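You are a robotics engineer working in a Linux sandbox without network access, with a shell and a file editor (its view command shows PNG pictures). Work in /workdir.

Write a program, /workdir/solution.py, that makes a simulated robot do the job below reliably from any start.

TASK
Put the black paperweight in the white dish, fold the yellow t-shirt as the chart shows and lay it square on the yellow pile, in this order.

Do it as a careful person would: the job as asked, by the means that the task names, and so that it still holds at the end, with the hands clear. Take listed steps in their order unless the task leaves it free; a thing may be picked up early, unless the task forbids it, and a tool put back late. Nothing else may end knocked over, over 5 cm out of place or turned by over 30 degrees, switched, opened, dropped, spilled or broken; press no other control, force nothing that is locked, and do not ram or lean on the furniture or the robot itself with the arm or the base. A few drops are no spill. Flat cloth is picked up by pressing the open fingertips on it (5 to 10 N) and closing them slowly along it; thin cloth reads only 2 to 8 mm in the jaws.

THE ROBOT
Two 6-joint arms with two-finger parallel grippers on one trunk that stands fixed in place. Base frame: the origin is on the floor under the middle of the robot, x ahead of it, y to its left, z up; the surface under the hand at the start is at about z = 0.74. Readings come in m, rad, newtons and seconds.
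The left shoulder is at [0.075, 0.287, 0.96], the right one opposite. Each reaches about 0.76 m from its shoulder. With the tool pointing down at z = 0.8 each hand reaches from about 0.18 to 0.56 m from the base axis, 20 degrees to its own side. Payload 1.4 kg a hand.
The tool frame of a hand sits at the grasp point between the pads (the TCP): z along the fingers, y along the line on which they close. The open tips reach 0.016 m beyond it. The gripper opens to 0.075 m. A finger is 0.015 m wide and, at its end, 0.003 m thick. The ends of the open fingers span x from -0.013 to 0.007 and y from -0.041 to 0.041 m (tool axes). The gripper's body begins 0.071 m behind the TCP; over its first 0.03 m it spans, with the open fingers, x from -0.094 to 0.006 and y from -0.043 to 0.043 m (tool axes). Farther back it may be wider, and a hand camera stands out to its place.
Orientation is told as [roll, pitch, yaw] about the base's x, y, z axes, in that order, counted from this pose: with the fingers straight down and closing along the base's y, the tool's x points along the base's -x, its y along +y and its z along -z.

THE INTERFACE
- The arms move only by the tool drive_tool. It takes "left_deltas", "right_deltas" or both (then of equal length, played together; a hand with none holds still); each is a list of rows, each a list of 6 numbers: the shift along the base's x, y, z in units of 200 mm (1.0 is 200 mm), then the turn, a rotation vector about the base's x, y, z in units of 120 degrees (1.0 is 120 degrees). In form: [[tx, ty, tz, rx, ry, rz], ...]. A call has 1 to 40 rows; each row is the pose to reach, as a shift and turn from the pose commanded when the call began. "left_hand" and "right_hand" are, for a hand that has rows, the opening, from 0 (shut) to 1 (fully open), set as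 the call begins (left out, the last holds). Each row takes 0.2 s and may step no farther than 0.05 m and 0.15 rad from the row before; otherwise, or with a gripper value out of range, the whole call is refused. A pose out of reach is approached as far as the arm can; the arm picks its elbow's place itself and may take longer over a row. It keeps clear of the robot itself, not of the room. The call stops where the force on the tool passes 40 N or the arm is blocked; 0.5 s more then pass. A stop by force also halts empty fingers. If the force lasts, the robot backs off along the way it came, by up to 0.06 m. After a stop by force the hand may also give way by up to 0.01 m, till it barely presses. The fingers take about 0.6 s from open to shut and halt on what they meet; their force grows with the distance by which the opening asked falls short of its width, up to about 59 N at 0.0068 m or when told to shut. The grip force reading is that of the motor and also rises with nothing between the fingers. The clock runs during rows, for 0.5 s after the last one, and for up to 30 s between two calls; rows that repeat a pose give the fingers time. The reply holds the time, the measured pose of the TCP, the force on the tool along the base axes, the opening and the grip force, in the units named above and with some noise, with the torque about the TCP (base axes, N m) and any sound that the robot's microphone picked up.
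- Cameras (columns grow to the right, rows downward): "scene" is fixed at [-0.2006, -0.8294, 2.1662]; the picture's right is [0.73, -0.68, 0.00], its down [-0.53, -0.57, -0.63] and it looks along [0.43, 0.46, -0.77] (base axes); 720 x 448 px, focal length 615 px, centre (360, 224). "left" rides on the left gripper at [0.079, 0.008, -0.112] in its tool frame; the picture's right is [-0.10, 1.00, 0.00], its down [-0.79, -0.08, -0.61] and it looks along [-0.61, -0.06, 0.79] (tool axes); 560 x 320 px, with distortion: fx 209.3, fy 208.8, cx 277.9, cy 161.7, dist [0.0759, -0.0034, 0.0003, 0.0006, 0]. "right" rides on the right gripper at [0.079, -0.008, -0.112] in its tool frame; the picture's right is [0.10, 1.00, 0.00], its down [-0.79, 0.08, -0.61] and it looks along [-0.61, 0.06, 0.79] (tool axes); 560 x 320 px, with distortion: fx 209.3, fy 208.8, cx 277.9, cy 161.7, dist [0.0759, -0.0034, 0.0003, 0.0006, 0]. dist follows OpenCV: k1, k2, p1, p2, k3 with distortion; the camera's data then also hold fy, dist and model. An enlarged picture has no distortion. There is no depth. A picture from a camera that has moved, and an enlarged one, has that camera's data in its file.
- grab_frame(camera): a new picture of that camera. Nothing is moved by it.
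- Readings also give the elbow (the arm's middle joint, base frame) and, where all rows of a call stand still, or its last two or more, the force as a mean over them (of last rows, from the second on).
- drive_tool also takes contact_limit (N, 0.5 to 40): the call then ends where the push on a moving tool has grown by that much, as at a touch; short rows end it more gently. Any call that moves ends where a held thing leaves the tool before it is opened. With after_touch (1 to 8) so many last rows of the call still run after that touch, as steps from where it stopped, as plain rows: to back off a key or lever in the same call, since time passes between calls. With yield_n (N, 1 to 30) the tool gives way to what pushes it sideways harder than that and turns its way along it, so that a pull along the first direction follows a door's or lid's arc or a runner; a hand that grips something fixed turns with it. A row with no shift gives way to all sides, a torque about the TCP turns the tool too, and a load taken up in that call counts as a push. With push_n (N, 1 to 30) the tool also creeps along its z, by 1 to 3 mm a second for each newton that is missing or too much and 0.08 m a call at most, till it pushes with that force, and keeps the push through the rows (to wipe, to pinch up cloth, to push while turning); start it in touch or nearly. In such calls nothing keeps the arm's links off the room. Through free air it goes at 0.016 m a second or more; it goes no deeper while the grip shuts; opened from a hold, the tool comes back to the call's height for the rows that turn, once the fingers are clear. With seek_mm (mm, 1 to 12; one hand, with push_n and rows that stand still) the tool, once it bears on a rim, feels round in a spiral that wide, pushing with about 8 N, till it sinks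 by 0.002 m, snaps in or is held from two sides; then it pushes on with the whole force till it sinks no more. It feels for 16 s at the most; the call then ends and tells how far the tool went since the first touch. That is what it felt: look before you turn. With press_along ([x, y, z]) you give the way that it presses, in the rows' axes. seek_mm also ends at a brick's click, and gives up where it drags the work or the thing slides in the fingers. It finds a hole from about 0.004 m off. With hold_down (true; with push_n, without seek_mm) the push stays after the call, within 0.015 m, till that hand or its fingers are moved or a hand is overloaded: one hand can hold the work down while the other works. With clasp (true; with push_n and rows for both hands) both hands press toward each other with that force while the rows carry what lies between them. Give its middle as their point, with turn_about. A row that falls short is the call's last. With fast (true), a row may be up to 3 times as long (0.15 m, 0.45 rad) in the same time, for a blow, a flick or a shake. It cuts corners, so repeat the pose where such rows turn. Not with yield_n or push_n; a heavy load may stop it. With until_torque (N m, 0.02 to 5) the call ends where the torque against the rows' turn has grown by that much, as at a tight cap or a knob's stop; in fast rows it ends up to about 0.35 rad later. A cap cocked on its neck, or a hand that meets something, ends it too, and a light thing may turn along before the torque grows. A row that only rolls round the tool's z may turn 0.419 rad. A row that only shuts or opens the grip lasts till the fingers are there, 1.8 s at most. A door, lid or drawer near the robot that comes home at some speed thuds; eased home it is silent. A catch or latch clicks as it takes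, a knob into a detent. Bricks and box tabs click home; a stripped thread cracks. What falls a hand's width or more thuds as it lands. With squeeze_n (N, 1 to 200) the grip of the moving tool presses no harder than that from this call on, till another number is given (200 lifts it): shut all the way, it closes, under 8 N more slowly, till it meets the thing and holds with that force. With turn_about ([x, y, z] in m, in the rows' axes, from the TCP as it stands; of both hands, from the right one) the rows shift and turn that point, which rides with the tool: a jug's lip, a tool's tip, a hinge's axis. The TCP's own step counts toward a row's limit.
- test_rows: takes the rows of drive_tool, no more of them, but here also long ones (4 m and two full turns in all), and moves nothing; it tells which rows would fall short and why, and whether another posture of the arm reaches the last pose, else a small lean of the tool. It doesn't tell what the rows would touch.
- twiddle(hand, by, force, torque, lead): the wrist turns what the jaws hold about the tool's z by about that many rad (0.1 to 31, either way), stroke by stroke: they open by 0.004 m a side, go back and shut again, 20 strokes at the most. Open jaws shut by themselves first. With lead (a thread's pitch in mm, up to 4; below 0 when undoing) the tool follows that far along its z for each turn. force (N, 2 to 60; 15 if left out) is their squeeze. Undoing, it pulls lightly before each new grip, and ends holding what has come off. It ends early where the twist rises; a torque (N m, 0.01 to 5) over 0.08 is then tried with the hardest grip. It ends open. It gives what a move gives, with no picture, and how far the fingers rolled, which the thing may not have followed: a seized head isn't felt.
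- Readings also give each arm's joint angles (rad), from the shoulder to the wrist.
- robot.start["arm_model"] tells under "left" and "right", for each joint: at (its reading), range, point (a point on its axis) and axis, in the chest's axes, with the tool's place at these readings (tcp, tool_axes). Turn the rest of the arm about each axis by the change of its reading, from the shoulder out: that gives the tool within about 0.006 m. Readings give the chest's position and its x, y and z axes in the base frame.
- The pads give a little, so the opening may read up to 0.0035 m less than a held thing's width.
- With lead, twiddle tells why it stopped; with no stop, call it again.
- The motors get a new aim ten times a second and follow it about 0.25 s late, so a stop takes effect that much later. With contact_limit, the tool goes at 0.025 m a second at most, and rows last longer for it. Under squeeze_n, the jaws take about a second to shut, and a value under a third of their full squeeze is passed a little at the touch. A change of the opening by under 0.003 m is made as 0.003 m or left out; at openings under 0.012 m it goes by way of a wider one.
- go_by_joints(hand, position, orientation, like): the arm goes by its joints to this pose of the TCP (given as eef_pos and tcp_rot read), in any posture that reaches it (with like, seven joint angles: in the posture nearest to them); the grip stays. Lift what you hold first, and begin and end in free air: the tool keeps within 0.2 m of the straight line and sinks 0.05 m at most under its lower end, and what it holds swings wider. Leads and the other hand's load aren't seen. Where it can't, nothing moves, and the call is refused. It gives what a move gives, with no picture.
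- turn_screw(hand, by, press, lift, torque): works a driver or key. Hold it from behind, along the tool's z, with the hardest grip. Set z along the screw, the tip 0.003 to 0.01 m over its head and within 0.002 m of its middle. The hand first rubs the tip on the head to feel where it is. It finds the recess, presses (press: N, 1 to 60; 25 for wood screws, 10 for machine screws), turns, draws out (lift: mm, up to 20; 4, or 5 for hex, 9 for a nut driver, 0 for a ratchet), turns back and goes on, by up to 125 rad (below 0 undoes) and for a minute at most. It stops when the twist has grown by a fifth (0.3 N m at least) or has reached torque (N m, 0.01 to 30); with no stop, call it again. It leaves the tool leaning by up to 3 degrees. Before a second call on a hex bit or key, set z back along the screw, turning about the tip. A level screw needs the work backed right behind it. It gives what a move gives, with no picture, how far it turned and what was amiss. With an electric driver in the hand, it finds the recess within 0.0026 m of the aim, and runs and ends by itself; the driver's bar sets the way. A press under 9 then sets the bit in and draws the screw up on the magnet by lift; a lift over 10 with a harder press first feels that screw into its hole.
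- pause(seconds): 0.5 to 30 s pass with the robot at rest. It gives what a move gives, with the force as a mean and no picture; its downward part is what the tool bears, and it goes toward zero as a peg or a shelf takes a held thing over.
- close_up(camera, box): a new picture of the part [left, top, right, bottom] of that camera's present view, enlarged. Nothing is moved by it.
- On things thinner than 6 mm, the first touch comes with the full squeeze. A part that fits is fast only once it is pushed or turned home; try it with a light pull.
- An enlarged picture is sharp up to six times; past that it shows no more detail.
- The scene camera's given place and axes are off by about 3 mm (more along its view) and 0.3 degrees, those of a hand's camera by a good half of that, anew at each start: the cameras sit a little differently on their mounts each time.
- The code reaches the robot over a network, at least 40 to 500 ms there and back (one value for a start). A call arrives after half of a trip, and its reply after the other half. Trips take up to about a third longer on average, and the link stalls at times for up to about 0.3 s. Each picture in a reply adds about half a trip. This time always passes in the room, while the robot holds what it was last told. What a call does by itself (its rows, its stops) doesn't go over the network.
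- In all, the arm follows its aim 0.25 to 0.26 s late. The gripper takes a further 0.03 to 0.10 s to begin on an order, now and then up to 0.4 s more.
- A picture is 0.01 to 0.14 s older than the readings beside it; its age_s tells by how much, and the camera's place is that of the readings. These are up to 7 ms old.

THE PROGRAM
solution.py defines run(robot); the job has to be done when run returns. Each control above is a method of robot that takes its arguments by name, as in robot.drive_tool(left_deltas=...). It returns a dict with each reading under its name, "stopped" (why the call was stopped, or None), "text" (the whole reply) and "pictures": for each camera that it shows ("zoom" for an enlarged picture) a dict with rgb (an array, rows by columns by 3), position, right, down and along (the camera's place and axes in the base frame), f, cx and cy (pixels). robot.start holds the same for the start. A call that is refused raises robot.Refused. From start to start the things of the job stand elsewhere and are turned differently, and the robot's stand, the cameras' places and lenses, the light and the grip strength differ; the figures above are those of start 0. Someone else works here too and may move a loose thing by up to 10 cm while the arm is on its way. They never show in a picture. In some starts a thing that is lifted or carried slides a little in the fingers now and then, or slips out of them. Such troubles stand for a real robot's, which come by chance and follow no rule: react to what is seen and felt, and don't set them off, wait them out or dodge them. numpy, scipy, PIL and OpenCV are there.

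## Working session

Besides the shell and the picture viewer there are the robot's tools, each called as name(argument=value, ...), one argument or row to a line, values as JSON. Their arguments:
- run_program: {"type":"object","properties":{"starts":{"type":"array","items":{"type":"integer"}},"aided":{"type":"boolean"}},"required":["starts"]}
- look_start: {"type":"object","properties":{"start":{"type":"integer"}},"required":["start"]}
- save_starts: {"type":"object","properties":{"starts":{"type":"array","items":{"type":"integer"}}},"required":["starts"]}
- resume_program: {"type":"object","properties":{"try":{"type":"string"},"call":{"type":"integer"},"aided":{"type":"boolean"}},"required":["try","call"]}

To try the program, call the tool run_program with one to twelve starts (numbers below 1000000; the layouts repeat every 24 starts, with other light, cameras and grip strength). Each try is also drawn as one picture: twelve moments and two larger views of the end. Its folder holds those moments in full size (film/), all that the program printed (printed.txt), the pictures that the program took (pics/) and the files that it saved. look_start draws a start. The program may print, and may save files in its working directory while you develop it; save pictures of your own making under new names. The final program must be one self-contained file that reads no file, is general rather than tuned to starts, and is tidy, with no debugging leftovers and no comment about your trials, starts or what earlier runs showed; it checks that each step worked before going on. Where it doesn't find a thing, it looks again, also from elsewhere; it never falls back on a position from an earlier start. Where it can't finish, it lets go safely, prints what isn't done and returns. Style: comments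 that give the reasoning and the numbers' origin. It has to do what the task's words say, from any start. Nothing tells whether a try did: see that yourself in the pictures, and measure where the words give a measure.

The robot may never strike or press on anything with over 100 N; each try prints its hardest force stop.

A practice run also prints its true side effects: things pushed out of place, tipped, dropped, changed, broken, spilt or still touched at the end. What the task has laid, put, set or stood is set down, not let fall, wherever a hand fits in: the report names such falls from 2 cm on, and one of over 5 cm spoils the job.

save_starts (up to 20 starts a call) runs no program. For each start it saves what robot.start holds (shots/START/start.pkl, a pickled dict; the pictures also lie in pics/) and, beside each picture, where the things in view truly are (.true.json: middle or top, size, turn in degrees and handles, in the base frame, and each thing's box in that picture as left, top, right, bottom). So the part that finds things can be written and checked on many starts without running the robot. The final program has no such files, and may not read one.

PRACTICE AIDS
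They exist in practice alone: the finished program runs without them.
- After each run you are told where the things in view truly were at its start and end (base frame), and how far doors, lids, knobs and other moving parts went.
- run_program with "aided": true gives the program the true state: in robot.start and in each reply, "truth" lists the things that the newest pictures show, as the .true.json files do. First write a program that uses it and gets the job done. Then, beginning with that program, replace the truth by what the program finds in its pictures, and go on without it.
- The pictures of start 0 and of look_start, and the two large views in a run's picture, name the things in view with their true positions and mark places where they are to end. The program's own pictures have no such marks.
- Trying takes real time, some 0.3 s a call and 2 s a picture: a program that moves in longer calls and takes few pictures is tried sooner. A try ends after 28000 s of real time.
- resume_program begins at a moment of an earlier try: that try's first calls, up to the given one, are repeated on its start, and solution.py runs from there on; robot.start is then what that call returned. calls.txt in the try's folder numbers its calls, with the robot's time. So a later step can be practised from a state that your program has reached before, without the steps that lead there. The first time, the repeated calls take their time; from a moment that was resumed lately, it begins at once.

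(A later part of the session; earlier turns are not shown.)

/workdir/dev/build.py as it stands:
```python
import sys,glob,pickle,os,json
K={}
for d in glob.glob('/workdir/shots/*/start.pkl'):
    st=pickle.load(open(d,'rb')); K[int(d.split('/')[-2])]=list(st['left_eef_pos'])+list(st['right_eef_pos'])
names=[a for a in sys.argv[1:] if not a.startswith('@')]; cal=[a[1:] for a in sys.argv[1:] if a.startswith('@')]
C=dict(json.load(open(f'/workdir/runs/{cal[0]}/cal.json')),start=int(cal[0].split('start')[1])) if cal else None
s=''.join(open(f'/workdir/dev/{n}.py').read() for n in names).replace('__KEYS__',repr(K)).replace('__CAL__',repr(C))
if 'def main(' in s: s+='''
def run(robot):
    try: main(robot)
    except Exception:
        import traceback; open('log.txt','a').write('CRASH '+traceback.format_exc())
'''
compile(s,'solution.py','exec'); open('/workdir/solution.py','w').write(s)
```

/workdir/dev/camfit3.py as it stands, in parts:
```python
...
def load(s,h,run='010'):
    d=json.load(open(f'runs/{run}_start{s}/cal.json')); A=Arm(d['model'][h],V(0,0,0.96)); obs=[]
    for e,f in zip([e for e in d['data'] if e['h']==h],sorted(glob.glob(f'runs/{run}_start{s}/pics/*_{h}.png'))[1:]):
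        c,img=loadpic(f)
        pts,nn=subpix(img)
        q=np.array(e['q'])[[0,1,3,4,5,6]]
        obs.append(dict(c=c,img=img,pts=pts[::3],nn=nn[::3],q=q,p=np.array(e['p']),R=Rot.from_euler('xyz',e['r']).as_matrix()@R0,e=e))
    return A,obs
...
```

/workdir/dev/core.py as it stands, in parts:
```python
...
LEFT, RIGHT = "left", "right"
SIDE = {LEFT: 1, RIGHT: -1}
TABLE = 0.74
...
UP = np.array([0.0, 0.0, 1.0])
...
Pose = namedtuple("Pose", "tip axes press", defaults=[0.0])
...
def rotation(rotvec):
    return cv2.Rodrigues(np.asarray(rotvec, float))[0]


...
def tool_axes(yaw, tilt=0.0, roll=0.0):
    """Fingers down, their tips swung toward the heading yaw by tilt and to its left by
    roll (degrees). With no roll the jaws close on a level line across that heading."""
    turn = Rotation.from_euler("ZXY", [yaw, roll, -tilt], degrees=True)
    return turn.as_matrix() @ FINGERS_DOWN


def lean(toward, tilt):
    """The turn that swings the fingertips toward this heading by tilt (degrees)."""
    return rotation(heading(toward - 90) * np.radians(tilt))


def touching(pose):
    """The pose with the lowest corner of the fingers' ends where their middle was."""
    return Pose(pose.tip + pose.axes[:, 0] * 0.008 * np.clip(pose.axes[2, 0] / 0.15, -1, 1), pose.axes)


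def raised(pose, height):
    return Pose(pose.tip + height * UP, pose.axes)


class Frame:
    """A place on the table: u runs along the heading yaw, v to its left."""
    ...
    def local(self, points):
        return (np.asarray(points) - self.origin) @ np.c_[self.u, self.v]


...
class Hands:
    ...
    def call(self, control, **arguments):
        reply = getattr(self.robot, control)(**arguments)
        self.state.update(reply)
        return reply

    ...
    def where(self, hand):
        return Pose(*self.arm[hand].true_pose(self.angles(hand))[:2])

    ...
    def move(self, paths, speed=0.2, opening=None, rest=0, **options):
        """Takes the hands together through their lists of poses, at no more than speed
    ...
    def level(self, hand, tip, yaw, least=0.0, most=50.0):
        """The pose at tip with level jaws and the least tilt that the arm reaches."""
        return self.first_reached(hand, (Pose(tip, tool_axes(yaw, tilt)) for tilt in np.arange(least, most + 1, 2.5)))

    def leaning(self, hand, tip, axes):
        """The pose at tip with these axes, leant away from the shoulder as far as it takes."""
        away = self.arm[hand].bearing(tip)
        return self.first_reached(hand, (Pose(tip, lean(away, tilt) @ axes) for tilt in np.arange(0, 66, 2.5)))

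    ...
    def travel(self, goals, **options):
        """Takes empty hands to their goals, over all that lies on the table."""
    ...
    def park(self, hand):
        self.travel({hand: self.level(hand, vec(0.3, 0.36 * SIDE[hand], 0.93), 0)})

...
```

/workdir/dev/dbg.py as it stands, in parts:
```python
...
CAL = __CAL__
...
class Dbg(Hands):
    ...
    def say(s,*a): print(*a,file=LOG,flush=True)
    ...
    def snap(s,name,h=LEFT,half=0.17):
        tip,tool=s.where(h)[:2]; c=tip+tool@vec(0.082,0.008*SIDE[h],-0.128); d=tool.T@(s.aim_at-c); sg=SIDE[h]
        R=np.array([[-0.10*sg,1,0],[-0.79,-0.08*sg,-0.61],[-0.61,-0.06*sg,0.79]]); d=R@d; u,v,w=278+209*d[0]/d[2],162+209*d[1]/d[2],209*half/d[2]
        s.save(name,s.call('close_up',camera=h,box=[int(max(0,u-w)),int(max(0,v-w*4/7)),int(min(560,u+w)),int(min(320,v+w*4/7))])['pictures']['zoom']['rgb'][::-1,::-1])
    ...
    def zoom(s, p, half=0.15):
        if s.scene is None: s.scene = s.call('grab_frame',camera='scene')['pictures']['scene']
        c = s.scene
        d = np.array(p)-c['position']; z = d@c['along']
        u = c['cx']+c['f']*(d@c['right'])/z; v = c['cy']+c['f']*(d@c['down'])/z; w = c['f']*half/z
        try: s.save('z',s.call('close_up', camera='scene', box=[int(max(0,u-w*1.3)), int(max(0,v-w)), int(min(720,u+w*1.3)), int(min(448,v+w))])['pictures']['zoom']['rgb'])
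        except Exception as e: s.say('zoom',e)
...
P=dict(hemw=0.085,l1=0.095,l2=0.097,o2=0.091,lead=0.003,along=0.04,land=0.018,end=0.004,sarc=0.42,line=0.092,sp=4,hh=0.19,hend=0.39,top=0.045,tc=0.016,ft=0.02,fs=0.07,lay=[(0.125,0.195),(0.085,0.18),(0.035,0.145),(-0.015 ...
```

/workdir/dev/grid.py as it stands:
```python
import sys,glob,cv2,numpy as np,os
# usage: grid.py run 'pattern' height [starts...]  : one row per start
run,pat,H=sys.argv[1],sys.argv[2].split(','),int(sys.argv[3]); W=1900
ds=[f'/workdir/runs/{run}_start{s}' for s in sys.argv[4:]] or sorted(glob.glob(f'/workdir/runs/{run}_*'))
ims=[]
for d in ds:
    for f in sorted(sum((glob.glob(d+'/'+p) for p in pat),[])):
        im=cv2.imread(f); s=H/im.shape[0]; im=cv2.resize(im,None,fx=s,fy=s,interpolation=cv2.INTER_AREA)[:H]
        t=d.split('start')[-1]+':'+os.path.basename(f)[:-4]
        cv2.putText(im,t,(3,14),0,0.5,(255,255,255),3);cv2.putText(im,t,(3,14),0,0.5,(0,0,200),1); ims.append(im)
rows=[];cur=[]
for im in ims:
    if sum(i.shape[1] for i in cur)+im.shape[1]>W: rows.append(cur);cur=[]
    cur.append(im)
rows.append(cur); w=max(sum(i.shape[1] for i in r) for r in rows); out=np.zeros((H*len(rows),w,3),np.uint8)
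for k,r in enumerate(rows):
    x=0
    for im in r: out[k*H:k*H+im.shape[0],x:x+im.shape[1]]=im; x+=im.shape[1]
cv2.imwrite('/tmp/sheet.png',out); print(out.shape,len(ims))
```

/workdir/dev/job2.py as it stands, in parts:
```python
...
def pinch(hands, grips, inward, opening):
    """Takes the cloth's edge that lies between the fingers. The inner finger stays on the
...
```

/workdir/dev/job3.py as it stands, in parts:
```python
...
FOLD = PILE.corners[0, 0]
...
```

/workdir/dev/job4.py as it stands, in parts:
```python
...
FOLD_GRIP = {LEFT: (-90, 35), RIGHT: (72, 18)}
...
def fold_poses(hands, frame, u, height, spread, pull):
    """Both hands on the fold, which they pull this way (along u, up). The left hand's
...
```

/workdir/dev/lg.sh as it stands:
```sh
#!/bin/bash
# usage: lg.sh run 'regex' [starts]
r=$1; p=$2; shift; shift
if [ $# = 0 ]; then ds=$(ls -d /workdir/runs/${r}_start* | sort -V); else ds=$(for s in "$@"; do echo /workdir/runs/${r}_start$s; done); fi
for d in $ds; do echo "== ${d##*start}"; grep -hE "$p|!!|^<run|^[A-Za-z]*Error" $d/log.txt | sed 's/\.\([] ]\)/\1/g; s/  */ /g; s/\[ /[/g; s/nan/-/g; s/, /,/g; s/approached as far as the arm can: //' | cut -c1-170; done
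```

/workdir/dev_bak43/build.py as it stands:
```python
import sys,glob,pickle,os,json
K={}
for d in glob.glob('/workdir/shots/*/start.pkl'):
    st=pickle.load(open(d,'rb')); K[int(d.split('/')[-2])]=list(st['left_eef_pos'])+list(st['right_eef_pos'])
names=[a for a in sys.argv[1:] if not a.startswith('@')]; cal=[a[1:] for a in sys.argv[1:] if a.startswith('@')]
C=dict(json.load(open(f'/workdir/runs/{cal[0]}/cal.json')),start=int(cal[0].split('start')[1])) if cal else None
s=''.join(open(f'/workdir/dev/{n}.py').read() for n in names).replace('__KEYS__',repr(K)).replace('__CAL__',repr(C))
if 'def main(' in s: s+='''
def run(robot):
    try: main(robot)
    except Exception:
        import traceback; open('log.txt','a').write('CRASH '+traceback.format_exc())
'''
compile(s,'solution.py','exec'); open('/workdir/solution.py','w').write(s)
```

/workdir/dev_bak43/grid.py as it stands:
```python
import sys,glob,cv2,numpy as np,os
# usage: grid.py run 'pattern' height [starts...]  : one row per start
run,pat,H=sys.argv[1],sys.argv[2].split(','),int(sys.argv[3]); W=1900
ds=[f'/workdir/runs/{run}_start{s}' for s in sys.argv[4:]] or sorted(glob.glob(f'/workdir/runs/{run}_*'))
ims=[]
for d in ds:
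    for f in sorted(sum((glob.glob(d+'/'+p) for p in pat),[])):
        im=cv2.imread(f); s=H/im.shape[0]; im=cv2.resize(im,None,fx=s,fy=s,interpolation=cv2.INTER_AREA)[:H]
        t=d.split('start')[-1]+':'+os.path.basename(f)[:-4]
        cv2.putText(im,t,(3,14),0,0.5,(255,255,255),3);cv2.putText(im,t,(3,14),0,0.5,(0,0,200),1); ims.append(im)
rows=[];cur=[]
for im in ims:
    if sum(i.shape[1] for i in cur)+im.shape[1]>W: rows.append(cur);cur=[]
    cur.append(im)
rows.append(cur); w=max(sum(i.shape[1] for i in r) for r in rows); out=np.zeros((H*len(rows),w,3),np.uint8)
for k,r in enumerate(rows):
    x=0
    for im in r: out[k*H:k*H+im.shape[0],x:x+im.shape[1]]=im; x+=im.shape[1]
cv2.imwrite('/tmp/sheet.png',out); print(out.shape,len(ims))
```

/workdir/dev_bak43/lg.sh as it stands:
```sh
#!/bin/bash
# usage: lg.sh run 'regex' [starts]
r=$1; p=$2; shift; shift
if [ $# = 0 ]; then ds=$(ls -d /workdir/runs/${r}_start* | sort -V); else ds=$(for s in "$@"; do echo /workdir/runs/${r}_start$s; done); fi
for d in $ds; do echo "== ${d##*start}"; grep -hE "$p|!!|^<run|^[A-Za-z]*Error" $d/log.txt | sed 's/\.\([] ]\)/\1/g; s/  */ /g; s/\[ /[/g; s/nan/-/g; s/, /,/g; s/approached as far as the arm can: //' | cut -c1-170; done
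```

```bash
cd /workdir; sed -n 13,33p dev/side3.py | cut -c1-200; sed -n 55,65p dev/side3.py | cut -c1-200; sed -n 9,59p dev/side4.py | cut -c1-200; sed -n 17,37p dev/side5.py | cut -c1-200; for r in $(ls runs | cut -c1-3 | sort -u | sed -n 14,34p); do echo -n "$r:$(ls -d runs/${r}_* | sed 's/.*start//' | tr '\n' ',') "; done; ls -la --time-style=+%H:%M dev/side*.py; ls -ld --time-style=+%H:%M runs/0[12]*_start0 | awk '{print $6,$7}' | tr '\n' ' '
```

```text
def corner(b,S,sg,P):
    h=LEFT; op=P['op']; m=vec(1,sg); a=P['diag']; n=vec(np.sin(np.radians(a)),-np.cos(np.radians(a))); turn=sg*a
    for u in np.arange(P['u'],0.3,0.005):
        grip=vec(u,0.167-P['inside']) if not a else vec(0,0.167)+n*(P['inside']+0.004)
        g=level_grip(b,h,S(*grip*m,0.001),S.yaw+turn)
        if g and g.tip[0]>0.19: break
    b.move({h:[up(b.goal[h],0.02),air(b,h,g.tip-0.09*g.axes[:,2]*[0.8 if g.axes[0,2]>0 else 0,0.8,1],S.yaw+turn)]},opening=0.075,rest=1,speed=0.25)
    A,n1=refit(FLAT_SHIRT,S,[b.look(h)],lambda u,v:(sg*v>0.03)&(u<0.2))
    b.say('corner',sg,grip,'refit',round(n1,2),(A(*grip*m)-S(*grip*m))[:2],round(A.yaw-S.yaw,1))
    g=air(b,h,A(*grip*m,0.001),A.yaw+turn)
    pinch(b,{h:g},op,{h:(A(*n*m)-A.origin)*op/2})
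    G=grip+n*op/2; r=G[1]-P['hemfold']; R=0.262-G[0]; W=2*r-P['slack']; land=0.010
    def pose(s,fwd=None,lift=0,on=0):
        f=(R-np.sqrt(R*R-(s*W)**2)+P['bump']*np.sin(s*np.pi/2) if P['circle'] else P['bump']*np.sin(s*np.pi)+s*P['F']) if fwd is None else fwd
        z=0.001+lift+np.interp(s,[0,0.1,0.3,0.5,0.7,0.9,1],np.array([0,0.3,0.6,0.68,0.52,0.2,0])*r*P['arc']+np.array([0,0.4,0.8,1,1,1,1])*land)
        w=G+[f,-s*W]+on*n*[-1,1]
        return air(b,h,A(*w*m,z),A.yaw+turn*(1-2*s)-sg*(0 if a else P['twist']*s*(fwd is None)))
    F=P['F']
    b.move({h:[pose(s) for s in (0.1,0.3,0.5,0.7,0.9)]+[pose(1,F)]},speed=0.12,tag='over')
    b.move({h:pose(1,F,on=P['on'])},opening=0.025,speed=0.06)
    b.move({h:pose(1,F,0.05,on=P['on'])})
def corner_last(b,S,sg,P):
    h=LEFT; op=P['op']; m=vec(1,sg); n=vec(0,-1)
    p=S(0.07,sg*0.14,0.12); p[0]=max(p[0],0.28); b.move({h:[up(b.goal[h],0.03),air(b,h,p,S.yaw)]},opening=0.075,rest=1,speed=0.3)
    A,n1=find_part(S,b.look(h),lambda u,v:(sg*v>0.11)&(u<0.06),-sg,range(-10,50,7)); grip=vec(0.02,0.167-P['inside'])
    b.say('corner',sg,'refit',round(n1,2),(A(*grip*m)-S(*grip*m))[:2],round(A.yaw-S.yaw,1))
    g=air(b,h,A(*grip*m,0.001),A.yaw); b.move({h:up(g,0.05)},opening=op)
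    pinch(b,{h:g},op,{h:(A(*n*m)-A.origin)*op/2})
    first=S.local(A(*(grip+n*op/2)*m))*m
    pose=lambda u,v,z,k=1: air(b,h,S(u,sg*v,z),A.yaw+k*(S.yaw-A.yaw))
    b.move({h:[pose(first[0]-0.02,first[1],0.025,0.3),pose(0.03,0.125,0.05,0.7),pose(0.02,0.09,0.058),pose(0.015,0.06,0.035),pose(0.01,0.047,0.012)]},speed=0.12)
    b.move({h:pose(0.01,0.005,0.011)},opening=0.025,speed=0.06); b.move({h:pose(0.01,0.005,0.06)})
def seam_grip(b,h,S,sg,P):
    for u in np.arange(P['u'],0.3,0.005):
        g=level_grip(b,h,S(u,sg*(0.167-P['inside']),0.001),S.yaw)
        if g and g.tip[0]>P['xmin']: return u,g
def take_sleeve(b,S,A,sg,P):
    m=vec(1,sg); h=LEFT; op=P['op']
    for along in np.arange(P['along'],0.09,0.01):
        grip=vec(0.341,0.262)+along*CUFF_T+P['inside']*CUFF_N; g=level_grip(b,h,A(*grip*m,0.001),A.yaw+sg*CUFF_A)
        if g: break
    b.move({h:[up(b.goal[h],0.01),back(up(g,0.03),0.07),back(g,0.04)]},opening=op,tag='hover')
    pinch(b,{h:g},op,{h:(A(*CUFF_N*m)-A.origin)*op/2})
    G=grip+CUFF_N*op/2; first=S.local(A(*G*m))*m; r=G[1]-P['fold']; last=vec(G[0]+P['end'],G[1]-2*r+P['slack']); land=0.012+0.004*(sg>0)
    def pose(s,lift=0,on=0):
        w=first+s*(last-first)+on*CUFF_N*[-1,1]
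        return air(b,h,S(*w*m,lift+arc_z(s,r*P['sarc'],land)),(A.yaw+sg*CUFF_A)*(1-s)+s*(S.yaw-sg*CUFF_A))
    return pose
def release(b,h,pose,P):
    b.move({h:pose(1,on=P['on'])},opening=0.025,speed=0.06)
    b.move({h:pose(1,0.05,on=P['on'])})
def take_seam(b,h,S,sg,P):
    op=P['op']; u,g=seam_grip(b,h,S,sg,P); b.say('seam u',u,'tilt',np.degrees(np.arccos(-g.axes[2,2])).round())
    b.move({h:[up(b.goal[h],0.01),air(b,h,g.tip+[0.02,0,0.08],S.yaw)]},opening=op,speed=0.25)
    pinch(b,{h:g},op,{h:-sg*S.v*op/2})
    v=0.167-P['inside']-op/2; r=v-P['fold']; W=2*r-P['slack']
    def pose(s,lift=0,on=0):
        return air(b,h,S(u+P['bump']*np.sin(np.pi*s)+s*P['F'],sg*(v-s*W-on),lift+arc_z(s,r*P['arc'],0.010)),S.yaw)
    return pose
def both(b,S,sg,P):
    b.move({LEFT:b.reachable(LEFT,vec(0.42,0.3,0.9),0)},speed=0.3)
    c=take_seam(b,RIGHT,S,sg,P); L=lambda p:leant(p,90,P['lean'])
    b.move({RIGHT:L(c(0.03,0.004))},tag='lean')
    s=take_sleeve(b,S,S,sg,P)
    b.move({LEFT:[s(t) for t in SS],RIGHT:[L(c(t)) for t in SS]},speed=0.12,tag='over')
    release(b,LEFT,s,P); b.move({LEFT:b.reachable(LEFT,vec(0.42,0.3,0.9),0)},speed=0.3)
    b.move({RIGHT:c(1)},tag='upright'); release(b,RIGHT,c,P)
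    b.move({RIGHT:b.reachable(RIGHT,vec(0.33,-0.25,0.92),0)},speed=0.3)
def held(b,S,sg,P):
    b.move({RIGHT:b.reachable(RIGHT,vec(0.33,-0.3,0.92),20)},speed=0.3)
    c=take_seam(b,LEFT,S,sg,P)
    b.move({LEFT:[c(t) for t in SS]},speed=0.12,tag='over'); release(b,LEFT,c,P)
    strip_view(b,S,'a',sg)
    p=S(*vec(0.25,0.22*sg),0.14); d=p-b.arm[LEFT].base; r=np.linalg.norm(d[:2]); p[:2]-=d[:2]/r*max(0,r-0.5)
    b.move({LEFT:[b.reachable(LEFT,p,b.arm[LEFT].bearing(p))]},opening=0.075,rest=1,speed=0.3)
    A,n1=find_part(S,b.look(LEFT),lambda u,v:(sg*v>0.19),sg,range(-10,60,7)); b.say('sleeve',n1,(A(0.31,sg*0.23)-S(0.31,sg*0.23))[:2],A.yaw-S.yaw)
    if P['hold']:
        p=S(max(0.03,0.232-S.origin[0]),sg*0.05,0.004); g=b.stretched(RIGHT,p,tool_axes(90,35)); g=touching(g.tip,g.axes)
        b.move({RIGHT:[up(g,0.08),up(g,0.02)]},opening=0.02,speed=0.25)
        b.move({RIGHT:[g,Pose(g.tip,g.axes,6)]},speed=0.06,tag='hold')
    s=take_sleeve(b,S,A,sg,P)
    b.move({LEFT:[s(t) for t in SS]},speed=0.12,tag='over'); release(b,LEFT,s,P)
    if P['hold']: b.move({RIGHT:[up(g,0.05),b.reachable(RIGHT,vec(0.33,-0.25,0.92),20)]},speed=0.25)
def fold_side(b,S,sg,P):
    S0=S
    c=take_seam(b,LEFT,S,sg,dict(P,fold=P['cfold']))
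    b.move({LEFT:[c(t) for t in SS]},speed=0.12,tag='over'); release(b,LEFT,c,P)
    w=whole_view(b,S,0.03+0.04*(sg>0)); tstate(b,S0,'corner'); draw(b,'a',w,S,0.5*sg)
    C,n=refit(FLAT_SHIRT,S,[w],lambda u,v:(sg*v<0.075)&(v>-0.075)&(u>0.38)); neck=C(0.434,0)
    b.say('collar',(S.local(neck)-[0.434,0])*1e3,round(C.yaw-S.yaw,1),round(n,2))
    B=Frame(*(S.origin+S.v*S.local(neck)[1]*P['follow'])[:2],S.yaw)
    p=S(*vec(0.22,0.21*sg),0.14); d=p-b.arm[LEFT].base; r=np.linalg.norm(d[:2]); p[:2]-=d[:2]/r*max(0,r-0.5)
    b.move({LEFT:[b.reachable(LEFT,p,b.arm[LEFT].bearing(p))]},opening=0.075,rest=1,speed=0.3)
    A,n1=find_part(S,b.look(LEFT),lambda u,v:(sg*v>0.19),sg,range(-10,40,7)); b.say('sleeve',round(n1,2),(S.local(A(0.31,sg*0.23))-[0.31,sg*0.23])*1e3,round(A.yaw-S.yaw,1))
    s=take_sleeve(b,B,A,sg,P)
    b.move({LEFT:[s(t) for t in SS]},speed=0.12,tag='over'); release(b,LEFT,s,P)
    if sg<0:
        w=whole_view(b,S); S,n=refit(FLAT_SHIRT,S,[w,whole_view(b,S,0.17)],lambda u,v:v>-0.04); b.say('S',S0.local(S.origin)*1e3,round(S.yaw-S0.yaw,1),round(n,2))
    else:
        w=whole_view(b,S,0.04); C,n=refit(FLAT_SHIRT,S,[w],lambda u,v:(abs(v)<0.07)&(u>0.4)); neck=C(0.434,0)
        pr=profile(w,S); mid=pr.mean(0); k=~np.isnan(mid); a=np.polyfit(np.array((0.02,0.06,0.1,0.15,0.2,0.25,0.3,0.35,0.4))[k],mid[k]/1e3,1)
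        F=Frame(0,0,S.yaw+np.degrees(a[0])); S=Frame(*(neck-0.434*F.u)[:2],F.yaw)
    tstate(b,S0,'sleeve'); draw(b,'b',w,S); pr=profile(w,S); b.say('PROFILE',sg,pr[1].round(),*((pr[0].round(),(pr[0]-pr[1]).round()) if sg>0 else ()))
    return S
016:1,2,24,27,29,5,7, 017:24, 018:24,5,7, 019:24, 020:24, 021:24, 022:24, 023:1,11,2,25,26,27,3,30,35,6, 024:10,24,27,3,30,4,6,9, 025:25,26,27,3,30,35,6,9, 026:0,1,24,27,29,3,30,33,34,5,6,9, 027:1,2,24,27,29,3,30,33,4,5,6,9, 028:1,2,24,27,29,3,30,33,4,5,6,9, 029:1,5, 030:1, 031:0,1,2,3,30,31,32,33,34,35,4,5, 032:0,1,2,3,30,31,32,33,4,5, 033:5,7, 034:7, 035:7, 036:7, -rw-r--r-- 1 agent agent 2060 16:17 dev/side2.py
-rw-r--r-- 1 agent agent 5005 16:46 dev/side3.py
-rw-r--r-- 1 agent agent 3882 17:06 dev/side4.py
-rw-r--r-- 1 agent agent 4030 17:31 dev/side5.py
17:10 runs/026_start0 
```

```bash
cd /workdir; for r in 025 026 027 028; do echo $r; ls runs/${r}_start3/*.png | xargs -n1 basename | tr '\n' ' '; echo; done; for e in 12 13 14 15 16; do echo "-- e$e"; cat dev/e$e.py | cut -c1-260; done; dev/lg.sh 027 'PROFILE|VAR|var' | head -60
```

```text
025
024_a.png 036_b.png 047_a.png 059_b.png film.png 
026
034_b.png film.png 
027
023_a.png 037_b.png 047_a.png 059_b.png film.png 
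028
027_b.png 039_b.png film.png 
-- e12
def run(robot):
    b=Dbg(robot); rng=np.random.default_rng(b.start+100); out=[]
    b.move({LEFT:b.reachable(LEFT,vec(0.3,0.22,0.86),-90,35),RIGHT:b.reachable(RIGHT,vec(0.3,0.0,0.86),90,35)},rest=2,tag='v1',opening=0.032)
    t0=time.time()
    for k in range(900):
        if time.time()-t0>300: break
        for h in SIDE: b.arm[h].error=rng.normal(size=12)*Arm.USUAL_ERROR
        P=dict(x=rng.uniform(0.185,0.28),yc=rng.uniform(0.02,0.18),sp=rng.uniform(0.045,0.075))
        args={}
        for h,sg in SIDE.items():
            P[h[0]+'yaw']=yaw=rng.uniform(75,135); P[h[0]+'tilt']=tilt=rng.uniform(22,47); P[h[0]+'roll']=roll=rng.choice([0,rng.uniform(0,20)])
            tcp,tool=b.command[h]; rows=[]; q=b.angles(h); worst=0
            for x,z in [(0.29,0.84),(P['x'],0.742)]:
                q,m=b.arm[h].solve(touching(vec(x,P['yc']+sg*P['sp'],z),tool_axes(-sg*yaw,tilt,-sg*roll)),q); worst=max(worst,m); p,ax,_=b.arm[h].read_pose(q)
                rows.append(np.r_[(p-tcp)/0.2,turn_between(tool,ax)/np.radians(120)].tolist())
            args[h+'_deltas']=rows; P[h[0]+'miss']=float(worst); P[h[0]+'q']=q.tolist()
        try: r=robot.test_rows(**args)
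        except Exception as e: b.say('ref',e); continue
        out.append(dict(P,text=r['text']))
    json.dump(out,open('col.json','w')); print(len(out))
-- e13

def run(robot):
    b=Dbg(robot); b.pics=False
    turn_fold(b)
-- e14

def run(robot):
    b=Dbg(robot); b.pics=False; tshirt(b); Q=pile_frame(b)
    b.move({RIGHT:b.reachable(RIGHT,Q(-0.08,-0.05,0.14),-80)},speed=0.3,opening=0.03)
    side_cam(b,Q); snap(b,'before')
    for u,v in ((-0.095,0.06),(-0.1,-0.055),(-0.1,0),(-0.06,0.055),(-0.06,-0.055)):
        g=Pose(Q(u,v,0.048),tool_axes(-90))
        b.move({RIGHT:[up(g,0.07),up(g,0.02)]},opening=0.02)
        b.move({RIGHT:[g,Pose(g.tip,g.axes,8)]},speed=0.06,rest=3,tag='pat'); snap(b,'press')
        b.move({RIGHT:up(g,0.07)},speed=0.1,rest=2); snap(b,'after'); b.say(tshirt(b)['top_z'])
    final_look(b,Q)
-- e15

def run(robot):
    b=Dbg(robot); b.pics=False
    b.P=dict(op=0.03,along=0.02,inside=0.016,slack=0.005,arc=1.0,on=0.035,over=None,end=(0,0),ramp=0.7,speed=0.12)
    b.P.update({1:dict(end=(0.02,0)),2:dict(end=(0.04,0)),3:dict(end=(0.06,0)),11:dict(over=(0.05,0.02),end=(0.01,0)),6:dict(over=(0.07,0.0),end=(0.01,0)),
      25:dict(over=(0.03,0.04),end=(0.01,0)),26:dict(end=(0.04,0),arc=1.3),27:dict(end=(0.04,0),ramp=0.3),30:dict(end=(0.03,0),along=0.04),35:dict(end=(0.03,0),speed=0.24)}.get(b.start,{}))
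    S=survey(b); park(b,RIGHT)
    sleeve(b,S,-1); w=strip_view(b,S,'half'); state(b)
    S,n=refit(FLAT_SHIRT,S,[w],lambda u,v:v>-0.04); b.say('S',S.origin,S.yaw,n)
    sleeve(b,S,1); strip_view(b,S,'top'); state(b)
-- e16

def run(robot):
    b=Dbg(robot); b.pics=False
    P=dict(op=0.03,along=0.02,inside=0.016,slack=0.005,arc=0.9,sarc=0.9,on=0.04,end=0.0,sbump=0,u=0.02,diag=0,hemfold=0.09,bump=0.0,F=0,twist=0,circle=0,last=0)
    P.update({3:dict(u=0.09),6:dict(u=0.13),27:dict(u=0.17,bump=-0.025),30:dict(u=0.09,sbump=-0.03),25:dict(last=1,sbump=-0.025),9:dict(last=1,end=0.02),
       26:dict(circle=1,F=0.02,bump=0.01,sbump=-0.04,end=0.015),35:dict(u=0.13,bump=-0.02,arc=0.6)}.get(b.start,{}))
    S=survey(b); b.move({RIGHT:[b.reachable(RIGHT,vec(0.3,-0.45,0.95),-20)]},speed=0.3)
    for sg in (-1,1):
        if P['last']: sleeve(b,S,sg,P,None); strip_view(b,S,'a',sg); corner_last(b,S,sg,P)
        else: corner(b,S,sg,P); strip_view(b,S,'a',sg); sleeve(b,S,sg,P,None)
        w=strip_view(b,S,'b'); state(b)
        if sg<0: S,n=refit(FLAT_SHIRT,S,[w],lambda u,v:v>-0.04); b.say('S',S.origin,S.yaw,n)
== 1
PROFILE -1 [-96 - -105 -104 -103 -100 -98 - -89]
PROFILE 1 [- - -91 -93 -94 -95 -96 - -] [82 86 91 95 95 95 96 97 97] [- - 182 188 189 189 191 - -]
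== 2
PROFILE -1 [- -100 - -92 -92 -91 -91 - -94]
PROFILE 1 [-105 - - -92 -90 -91 -94 - -] [66 71 77 85 90 91 91 92 91] [171 - - 177 180 182 185 - -]
== 3
PROFILE -1 [-55 -59 - -69 -73 -76 -76 - -76]
PROFILE 1 [-56 -58 - -64 -68 -72 -77 - -90] [47 - 61 - 77 80 84 89 91] [103 - - - 144 152 161 - 181]
== 4
PROFILE -1 [-92 -93 - -93 -94 -93 -91 - -91]
PROFILE 1 [- - - -90 -89 -89 -90 - -97] [60 67 73 80 87 89 88 90 92] [- - - 169 175 178 178 - 188]
== 5
PROFILE -1 [-81 - - -82 -83 -84 -85 - -92]
PROFILE 1 [-116 - - -115 -115 -114 -112 - -] [76 87 93 101 103 96 89 82 85] [191 - - 216 218 210 201 - -]
== 6
 !![16] left hand out of reach,row 4 (row 4: the arm would meet the robot's body; short by 0.008 m and 0.017 rad)
 !![17] left hand out of reach,row 1 (row 1: the arm would meet the robot's body; short by 0.008 m and 0.052 rad)
 !![18] left hand out of reach,row 1 (row 1: the arm would meet the robot's body; short by 0.022 m and 0.035 rad)
PROFILE -1 [-95 - - -81 -80 -82 -84 - -84]
 !![40] left hand out of reach,row 1 (row 1: the arm would meet the robot's body; short by 0.006 m and 0.0 rad)
 !![41] left hand out of reach,row 1 (row 1: the arm would meet the robot's body; short by 0.021 m and 0.087 rad)
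 !![42] left hand out of reach,row 1 (row 1: the arm would meet the robot's body; short by 0.023 m and 0.07 rad)
PROFILE 1 [- - - -93 -86 -92 -98 - -] [68 75 80 85 92 94 99 107 115] [- - - 179 178 186 197 - -]
== 9
 !![16] left hand out of reach,row 3 (row 3: the arm would meet the robot's body; short by 0.009 m and 0.017 rad)
PROFILE -1 [-77 -77 - -81 -79 -81 -83 - -88]
 !![40] left hand out of reach,row 2 (row 2: the arm would meet the robot's body; short by 0.004 m and 0.0 rad)
 !![41] left hand out of reach,row 1 (row 1: the arm would meet the robot's body; short by 0.01 m and 0.017 rad)
 !![42] left hand out of reach,row 1 (row 1: the arm would meet the robot's body; short by 0.014 m and 0.017 rad)
PROFILE 1 [-93 - -95 -96 -93 -93 -92 - -89] [- 137 114 83 74 78 85 90 96] [- - 209 178 168 171 177 - 185]
== 24
PROFILE -1 [-55 -58 -63 -69 -75 -79 -82 - -97]
PROFILE 1 [-52 -57 - -70 -77 -81 -86 - -99] [51 58 65 72 78 82 87 94 99] [104 115 - 142 154 163 173 - 197]
== 27
PROFILE -1 [-64 - - -88 -91 -90 -87 - -83]
PROFILE 1 [-79 - -106 -104 -105 -102 -98 - -94] [75 80 81 82 82 82 80 83 86] [154 - 187 186 188 184 179 - 181]
== 29
PROFILE -1 [-88 - - -93 -90 -85 -78 - -70]
PROFILE 1 [- -96 -97 -98 -99 -98 - - -99] [105 105 102 100 98 97 94 90 88] [- 200 199 198 197 195 - - 187]
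== 30
 !![16] left hand out of reach,row 3 (row 3: the arm would meet the robot's body; short by 0.004 m and 0.017 rad)
 !![17] left hand out of reach,row 1 (row 1: the arm would meet the robot's body; short by 0.01 m and 0.035 rad)
 !![18] left hand out of reach,row 1 (row 1: the arm would meet the robot's body; short by 0.024 m and 0.035 rad)
 !![19] left hand out of reach,row 6 (row 6: the arm would meet the robot's body; short by 0.018 m and 0.035 rad)
PROFILE -1 [- - - -100 -81 -82 -82 -83 -82]
PROFILE 1 [- - -99 -78 -67 -73 -76 -85 -89] [93 - 96 93 91 90 90 92 91] [- - 196 172 157 163 166 177 180]
== 33
 !![16] left hand out of reach,row 2 (row 2: the arm would meet the robot's body; short by 0.006 m and 0.0 rad)
 !![17] left hand out of reach,row 1 (row 1: the arm would meet the robot's body; short by 0.007 m and 0.017 rad)
 !![18] left hand out of reach,row 1 (row 1: the arm would meet the robot's body; short by 0.025 m and 0.035 rad)
 !![19] left hand out of reach,row 6 (row 6: the arm would meet the robot's body; short by 0.007 m and 0.017 rad)
PROFILE -1 [-73 -76 - -80 -82 -83 -83 - -89]
 !![40] left hand out of reach,row 2 (row 2: the arm would meet the robot's body; short by 0.006 m and 0.0 rad)
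 !![41] left hand out of reach,row 1 (row 1: the arm would meet the robot's body; short by 0.01 m and 0.035 rad)
 !![42] left hand out of reach,row 1 (row 1: the arm would meet the robot's body; short by 0.012 m and 0.035 rad)
PROFILE 1 [-83 - -87 -91 -91 -92 - - -98] [75 77 78 78 78 80 83 88 91] [158 - 165 168 169 171 - - 188]
```

```bash
cd /workdir; python3 dev/grid.py 027 '*_a.png,*_b.png' 300 1 2 4 27 29 33; cp /tmp/sheet.png /tmp/a.png; python3 dev/grid.py 026 '*_a.png,*_b.png' 300;  python3 -c "
import cv2,numpy as np
a=cv2.imread('/tmp/a.png');b=cv2.imread('/tmp/sheet.png');w=max(a.shape[1],b.shape[1])
cv2.imwrite('/tmp/sheet.png',np.vstack([np.pad(x,((0,0),(0,w-x.shape[1]),(0,0))) for x in (a,b)]))"; cat dev/e17.py dev/e18.py | cut -c1-330; grep -h "corner \|sleeve \|own" runs/027_start4/log.txt | head -12 | cut -c1-200
```

```text
(900, 1848, 3) 24
(600, 1848, 3) 18

def run(robot):
    b=Dbg(robot); b.pics=False
    P=dict(op=0.03,along=0.035,inside=0.016,slack=0.005,arc=0.9,sarc=0.9,on=0.035,end=0.0,u=0.025,xmin=0.19,fold=0.09,bump=0.0,F=0,hold=1,lean=30,mode=held)
    two=dict(mode=both,xmin=0.235)
    P.update({24:two,3:dict(two,end=0.01),6:dict(two,lean=15),9:dict(two,along=0.05),1:dict(two,u=0.06),5:dict(two,along=0.02),
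      27:dict(bump=0.015),30:dict(end=0.015,bump=0.015),33:dict(end=0.01,F=0.01,along=0.05,bump=0.015),0:dict(end=0.025,F=0.015,bump=0.015),29:dict(hold=0,end=0.015,F=-0.01),34:dict(hold=0,end=0.02,along=0.06)}.get(b.start,{}))
    S=survey(b); S=b.true_shirt()
    P['mode'](b,S,-1,P); strip_view(b,S,'b'); state(b)

def run(robot):
    b=Dbg(robot); b.pics=False
    P=dict(op=0.03,along=0.035,inside=0.016,slack=0.005,arc=0.9,sarc=0.9,on=0.035,end=0.015,u=0.025,xmin=0.19,fold=0.091,cfold=0.096,bump=0.0,F=0,follow=1)
    P.update({24:dict(F=0.01),3:dict(F=0.01,end=0.025),6:dict(F=-0.01),9:dict(end=0.005),1:{},5:dict(bump=0.02),
      27:dict(along=0.02),30:dict(F=0.01,cfold=0.102),33:dict(sarc=0.7),4:{},29:dict(F=-0.01,end=0.0),2:{}}.get(b.start,{}))
    S=survey(b); S=b.true_shirt(); b.move({RIGHT:b.reachable(RIGHT,vec(0.3,-0.42,0.95),-20)},speed=0.3)
    for sg in (-1,1): S=fold_side(b,S,sg,P)
   T corner [[-2, -38], [2, 176], [348, 248], [296, -240], [424, -8]] 0.765
sleeve 0.91 [-46.4606  13.5489] -11.6
   T sleeve [[1, -21], [-1, 177], [343, 258], [340, 66], [418, 13]] 0.763
   T corner [[5, -50], [19, 37], [312, 255], [341, 63], [423, 13]] 0.768
sleeve 1.0 [-28.5778  -0.8108] 7.1
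   T sleeve [[5, -50], [27, 14], [354, -64], [339, 47], [417, 0]] 0.775
```

View /tmp/sheet.png

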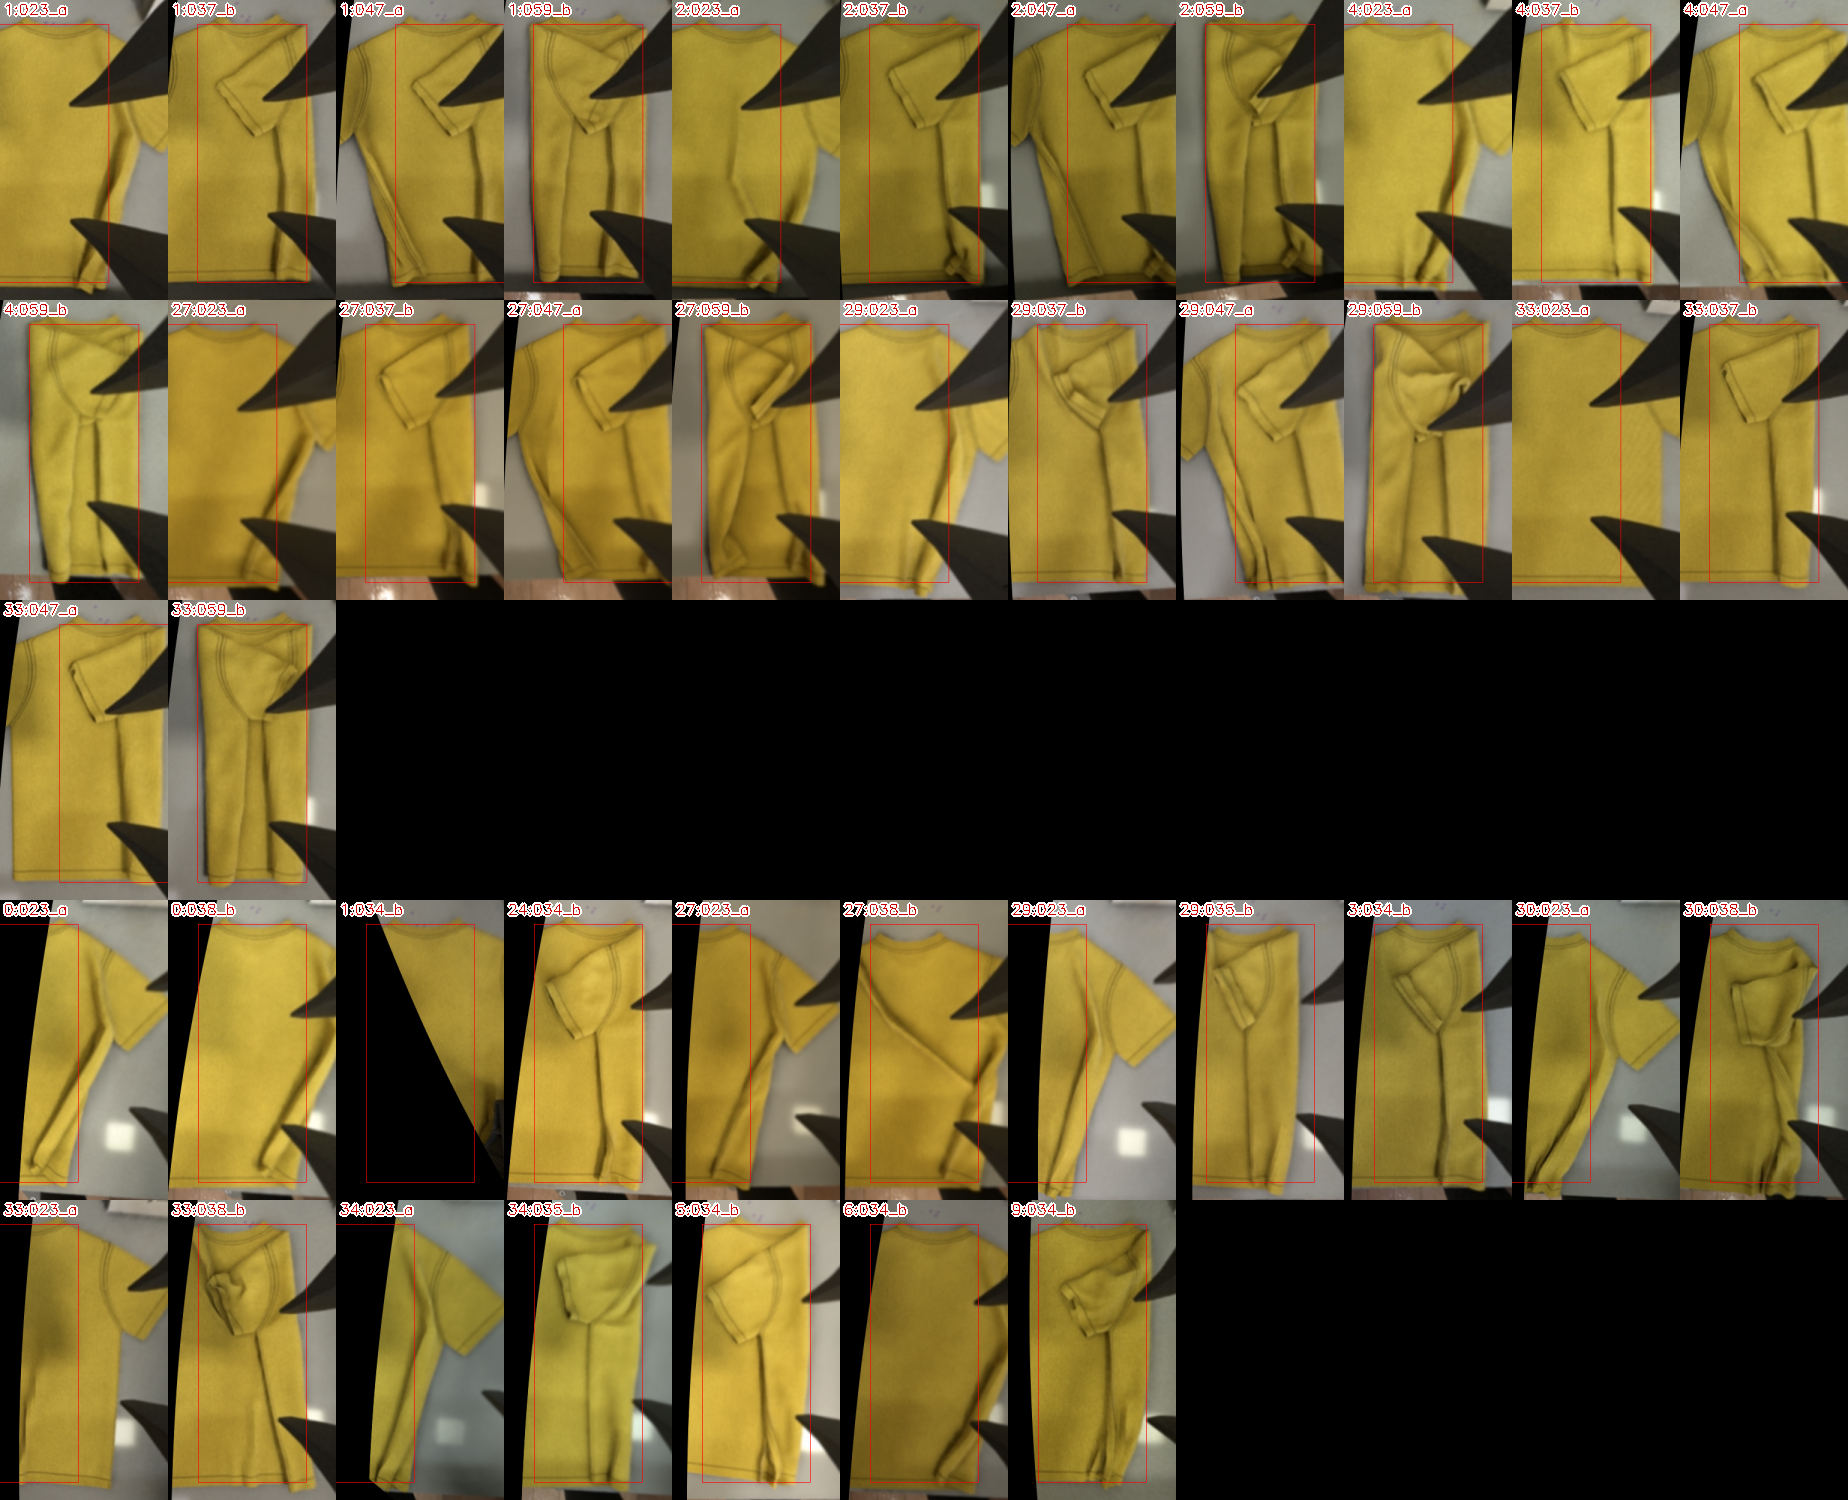

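```bash
cd /workdir; cat > dev/e29.py <<'E'

def hem_cam(b,S,name):
    for h,sg in SIDE.items():
        b.aim_at=S(0.01,sg*0.065,0.008)
        b.travel({h:b.leaning(h,S(0.045,sg*0.065,0.06),tool_axes(S.yaw,-5))},opening=0.075,rest=2); b.snap(name,h,half=0.06); b.park(h)
def main(robot):
    b=Dbg(robot); S=Frame(*CAL['strip']); b.call('grab_frame',camera='scene'); b.say(b.tr['yellow t-shirt']['own_corners'])
    hem_cam(b,S,'end')
E
python3 dev/build.py core see dbg job1 job2 job3 job4 e29 @044_start4; grep MARK runs/044_start{3,4,9,1}/log.txt | grep -v "pile\|laid"; python3 - <<'E'
import glob,json,pickle,numpy as np
for s in (3,4,9,1,11,24,10,2):
    d=f'/workdir/runs/044_start{s}'; n=int(glob.glob(d+'/*_hem.png')[0].split('/')[-1][:3]); p=pickle.load(open(glob.glob(d+f'/{n:03d}_*.pkl')[0],'rb')); print(s,[c[2] for c in p['truth']['yellow t-shirt']['own_corners']])
E
```

```text
runs/044_start3/log.txt:MARK shirt call 36
runs/044_start3/log.txt:MARK strip call 85
runs/044_start3/log.txt:MARK pack call 113
runs/044_start3/log.txt:MARK spun call 118
runs/044_start4/log.txt:MARK shirt call 36
runs/044_start4/log.txt:MARK strip call 85
runs/044_start4/log.txt:MARK pack call 113
runs/044_start4/log.txt:MARK spun call 118
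runs/044_start9/log.txt:MARK shirt call 36
runs/044_start9/log.txt:MARK strip call 83
runs/044_start9/log.txt:MARK pack call 111
runs/044_start9/log.txt:MARK spun call 116
runs/044_start1/log.txt:MARK shirt call 36
runs/044_start1/log.txt:MARK strip call 89
runs/044_start1/log.txt:MARK pack call 117
runs/044_start1/log.txt:MARK spun call 122
3 [0.747, 0.755, 0.76, 0.758]
4 [0.754, 0.746, 0.758, 0.755]
9 [0.746, 0.757, 0.756, 0.755]
1 [0.746, 0.752, 0.756, 0.75]
11 [0.746, 0.752, 0.758, 0.764]
24 [0.749, 0.746, 0.753, 0.757]
10 [0.748, 0.75, 0.761, 0.758]
2 [0.746, 0.757, 0.76, 0.754]
```

```bash
cd /workdir; cat > dev/e29.py <<'E'

def own(b,F,tag):
    b.call('grab_frame',camera='scene'); t=b.tr['yellow t-shirt']; o=np.array(t['own_corners'][:2]+[t['neck']])
    c=(b.where(LEFT).tip+b.where(RIGHT).tip)/2; L=np.c_[F.local(o)-F.local(c),o[:,2]-TABLE]
    b.say('OWN',tag,round((c[2]-TABLE)*1e3),(L*1e3).round().astype(int).tolist())
def take_fold(hands,package,grip=FOLD_GRIP):
    opening = P['top']; edge = Frame(*package(FOLD, 0)[:2], (package.yaw % 360) - 180)
    grips = {hand: touching(hands.level(hand, edge(-P['tc'], SIDE[hand] * P['fs'], 0.003), edge.yaw + yaw, tilt)) for hand, (yaw, tilt) in grip.items()}
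    hands.travel({hand: raised(grip, 0.08) for hand, grip in grips.items()}, opening=opening)
    pinch(hands, grips, -edge.u, opening)
    return edge,{hand: edge.local(hands.where(hand).tip)[1] + side * P.get('taut2', 0.004) for hand, side in SIDE.items()}
def main(robot):
    b=Dbg(robot); F=Frame(*CAL['spun']); Q=Frame(*CAL['pile']); E,spread=take_fold(b,F); own(b,E,'pinched')
    def go(F,u,h,neck,tag='',sp=0,f=None):
        poses=fold_poses(b,F,u,h,{k:spread[k]+SIDE[k]*sp for k in SIDE},(u-neck,h))
        if f: poses={k:Pose(p.tip,f(k)@p.axes) for k,p in poses.items()}
        b.move(poses,speed=0.12,rest=2); own(b,F,tag)
    for u,h in (-0.05,0.06),(-0.09,0.15),(-0.095,0.18),(-0.1,0.21),(-0.1,0.25): go(E,u,h,-0.1); (h>0.1) and b.zoom(E(-0.1,0,0.08),0.12)
    for sp in -0.015,0.006,0: go(E,-0.1,0.25,-0.1,f'sp{sp}',sp)
    for a in 20,-20,0: go(E,-0.1,0.25,-0.1,f'yaw{a}',f=lambda k:rotation(UP*np.radians(a*SIDE[k])))
    for a in 15,-15,0: go(E,-0.1,0.25,-0.1,f'roll{a}',f=lambda k:rotation(E.u*np.radians(a*SIDE[k])))
    for a in 35,0: go(E,-0.1,0.25,-0.1,f'lean{a}',f=lambda k:lean(E.yaw,a))
E
python3 dev/build.py core see dbg job1 job2 job3 job4 e29 @044_start9
```

```text
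(no output)
```

resume_program(
  try="044_start9",
  call=116,
  aided=true,
)

```text
start 9: the program ran to its end; ended at 242 s after 46 calls; force stops 0; side effects: child tee is still touched; picture: runs/045_start9/film.png
truly, at the start (base frame, m): black paperweight middle [0.338, -0.316, 0.794], turned -94.0 degrees; tee dish top [0.555, -0.308, 0.744], turned -91.0 degrees; yellow t-shirt middle [0.476, 0.14, 0.742], its own corners (two of the hem, then the upper outer ends) [[0.245, -0.027, 0.742], [0.245, 0.306, 0.742], [0.591, 0.392, 0.743], [0.591, -0.113, 0.743]], the middle of its top edge [0.679, 0.14, 0.742], 100% lying open; folded yellow t-shirt middle [0.355, -0.321, 0.771], turned -93.0 degrees; folded yellow t-shirt middle [0.354, -0.32, 0.75], turned -95.0 degrees; white dish middle [0.555, -0.308, 0.748], turned -91.0 degrees
truly, at the end (base frame, m): yellow t-shirt middle [0.399, 0.058, 0.894], its own corners (two of the hem, then the upper outer ends) [[0.382, 0.148, 0.815], [0.376, 0.0, 0.778], [0.377, 0.07, 0.83], [0.414, 0.057, 0.821]], the middle of its top edge [0.422, 0.039, 0.778], 10% lying open; folded yellow t-shirt middle [0.355, -0.321, 0.771], turned -93.0 degrees; folded yellow t-shirt middle [0.354, -0.32, 0.75], turned -95.0 degrees; white dish middle [0.555, -0.308, 0.748], turned -91.0 degrees; folding chart middle [0.773, -0.216, 0.873], turned -95.0 degrees
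```

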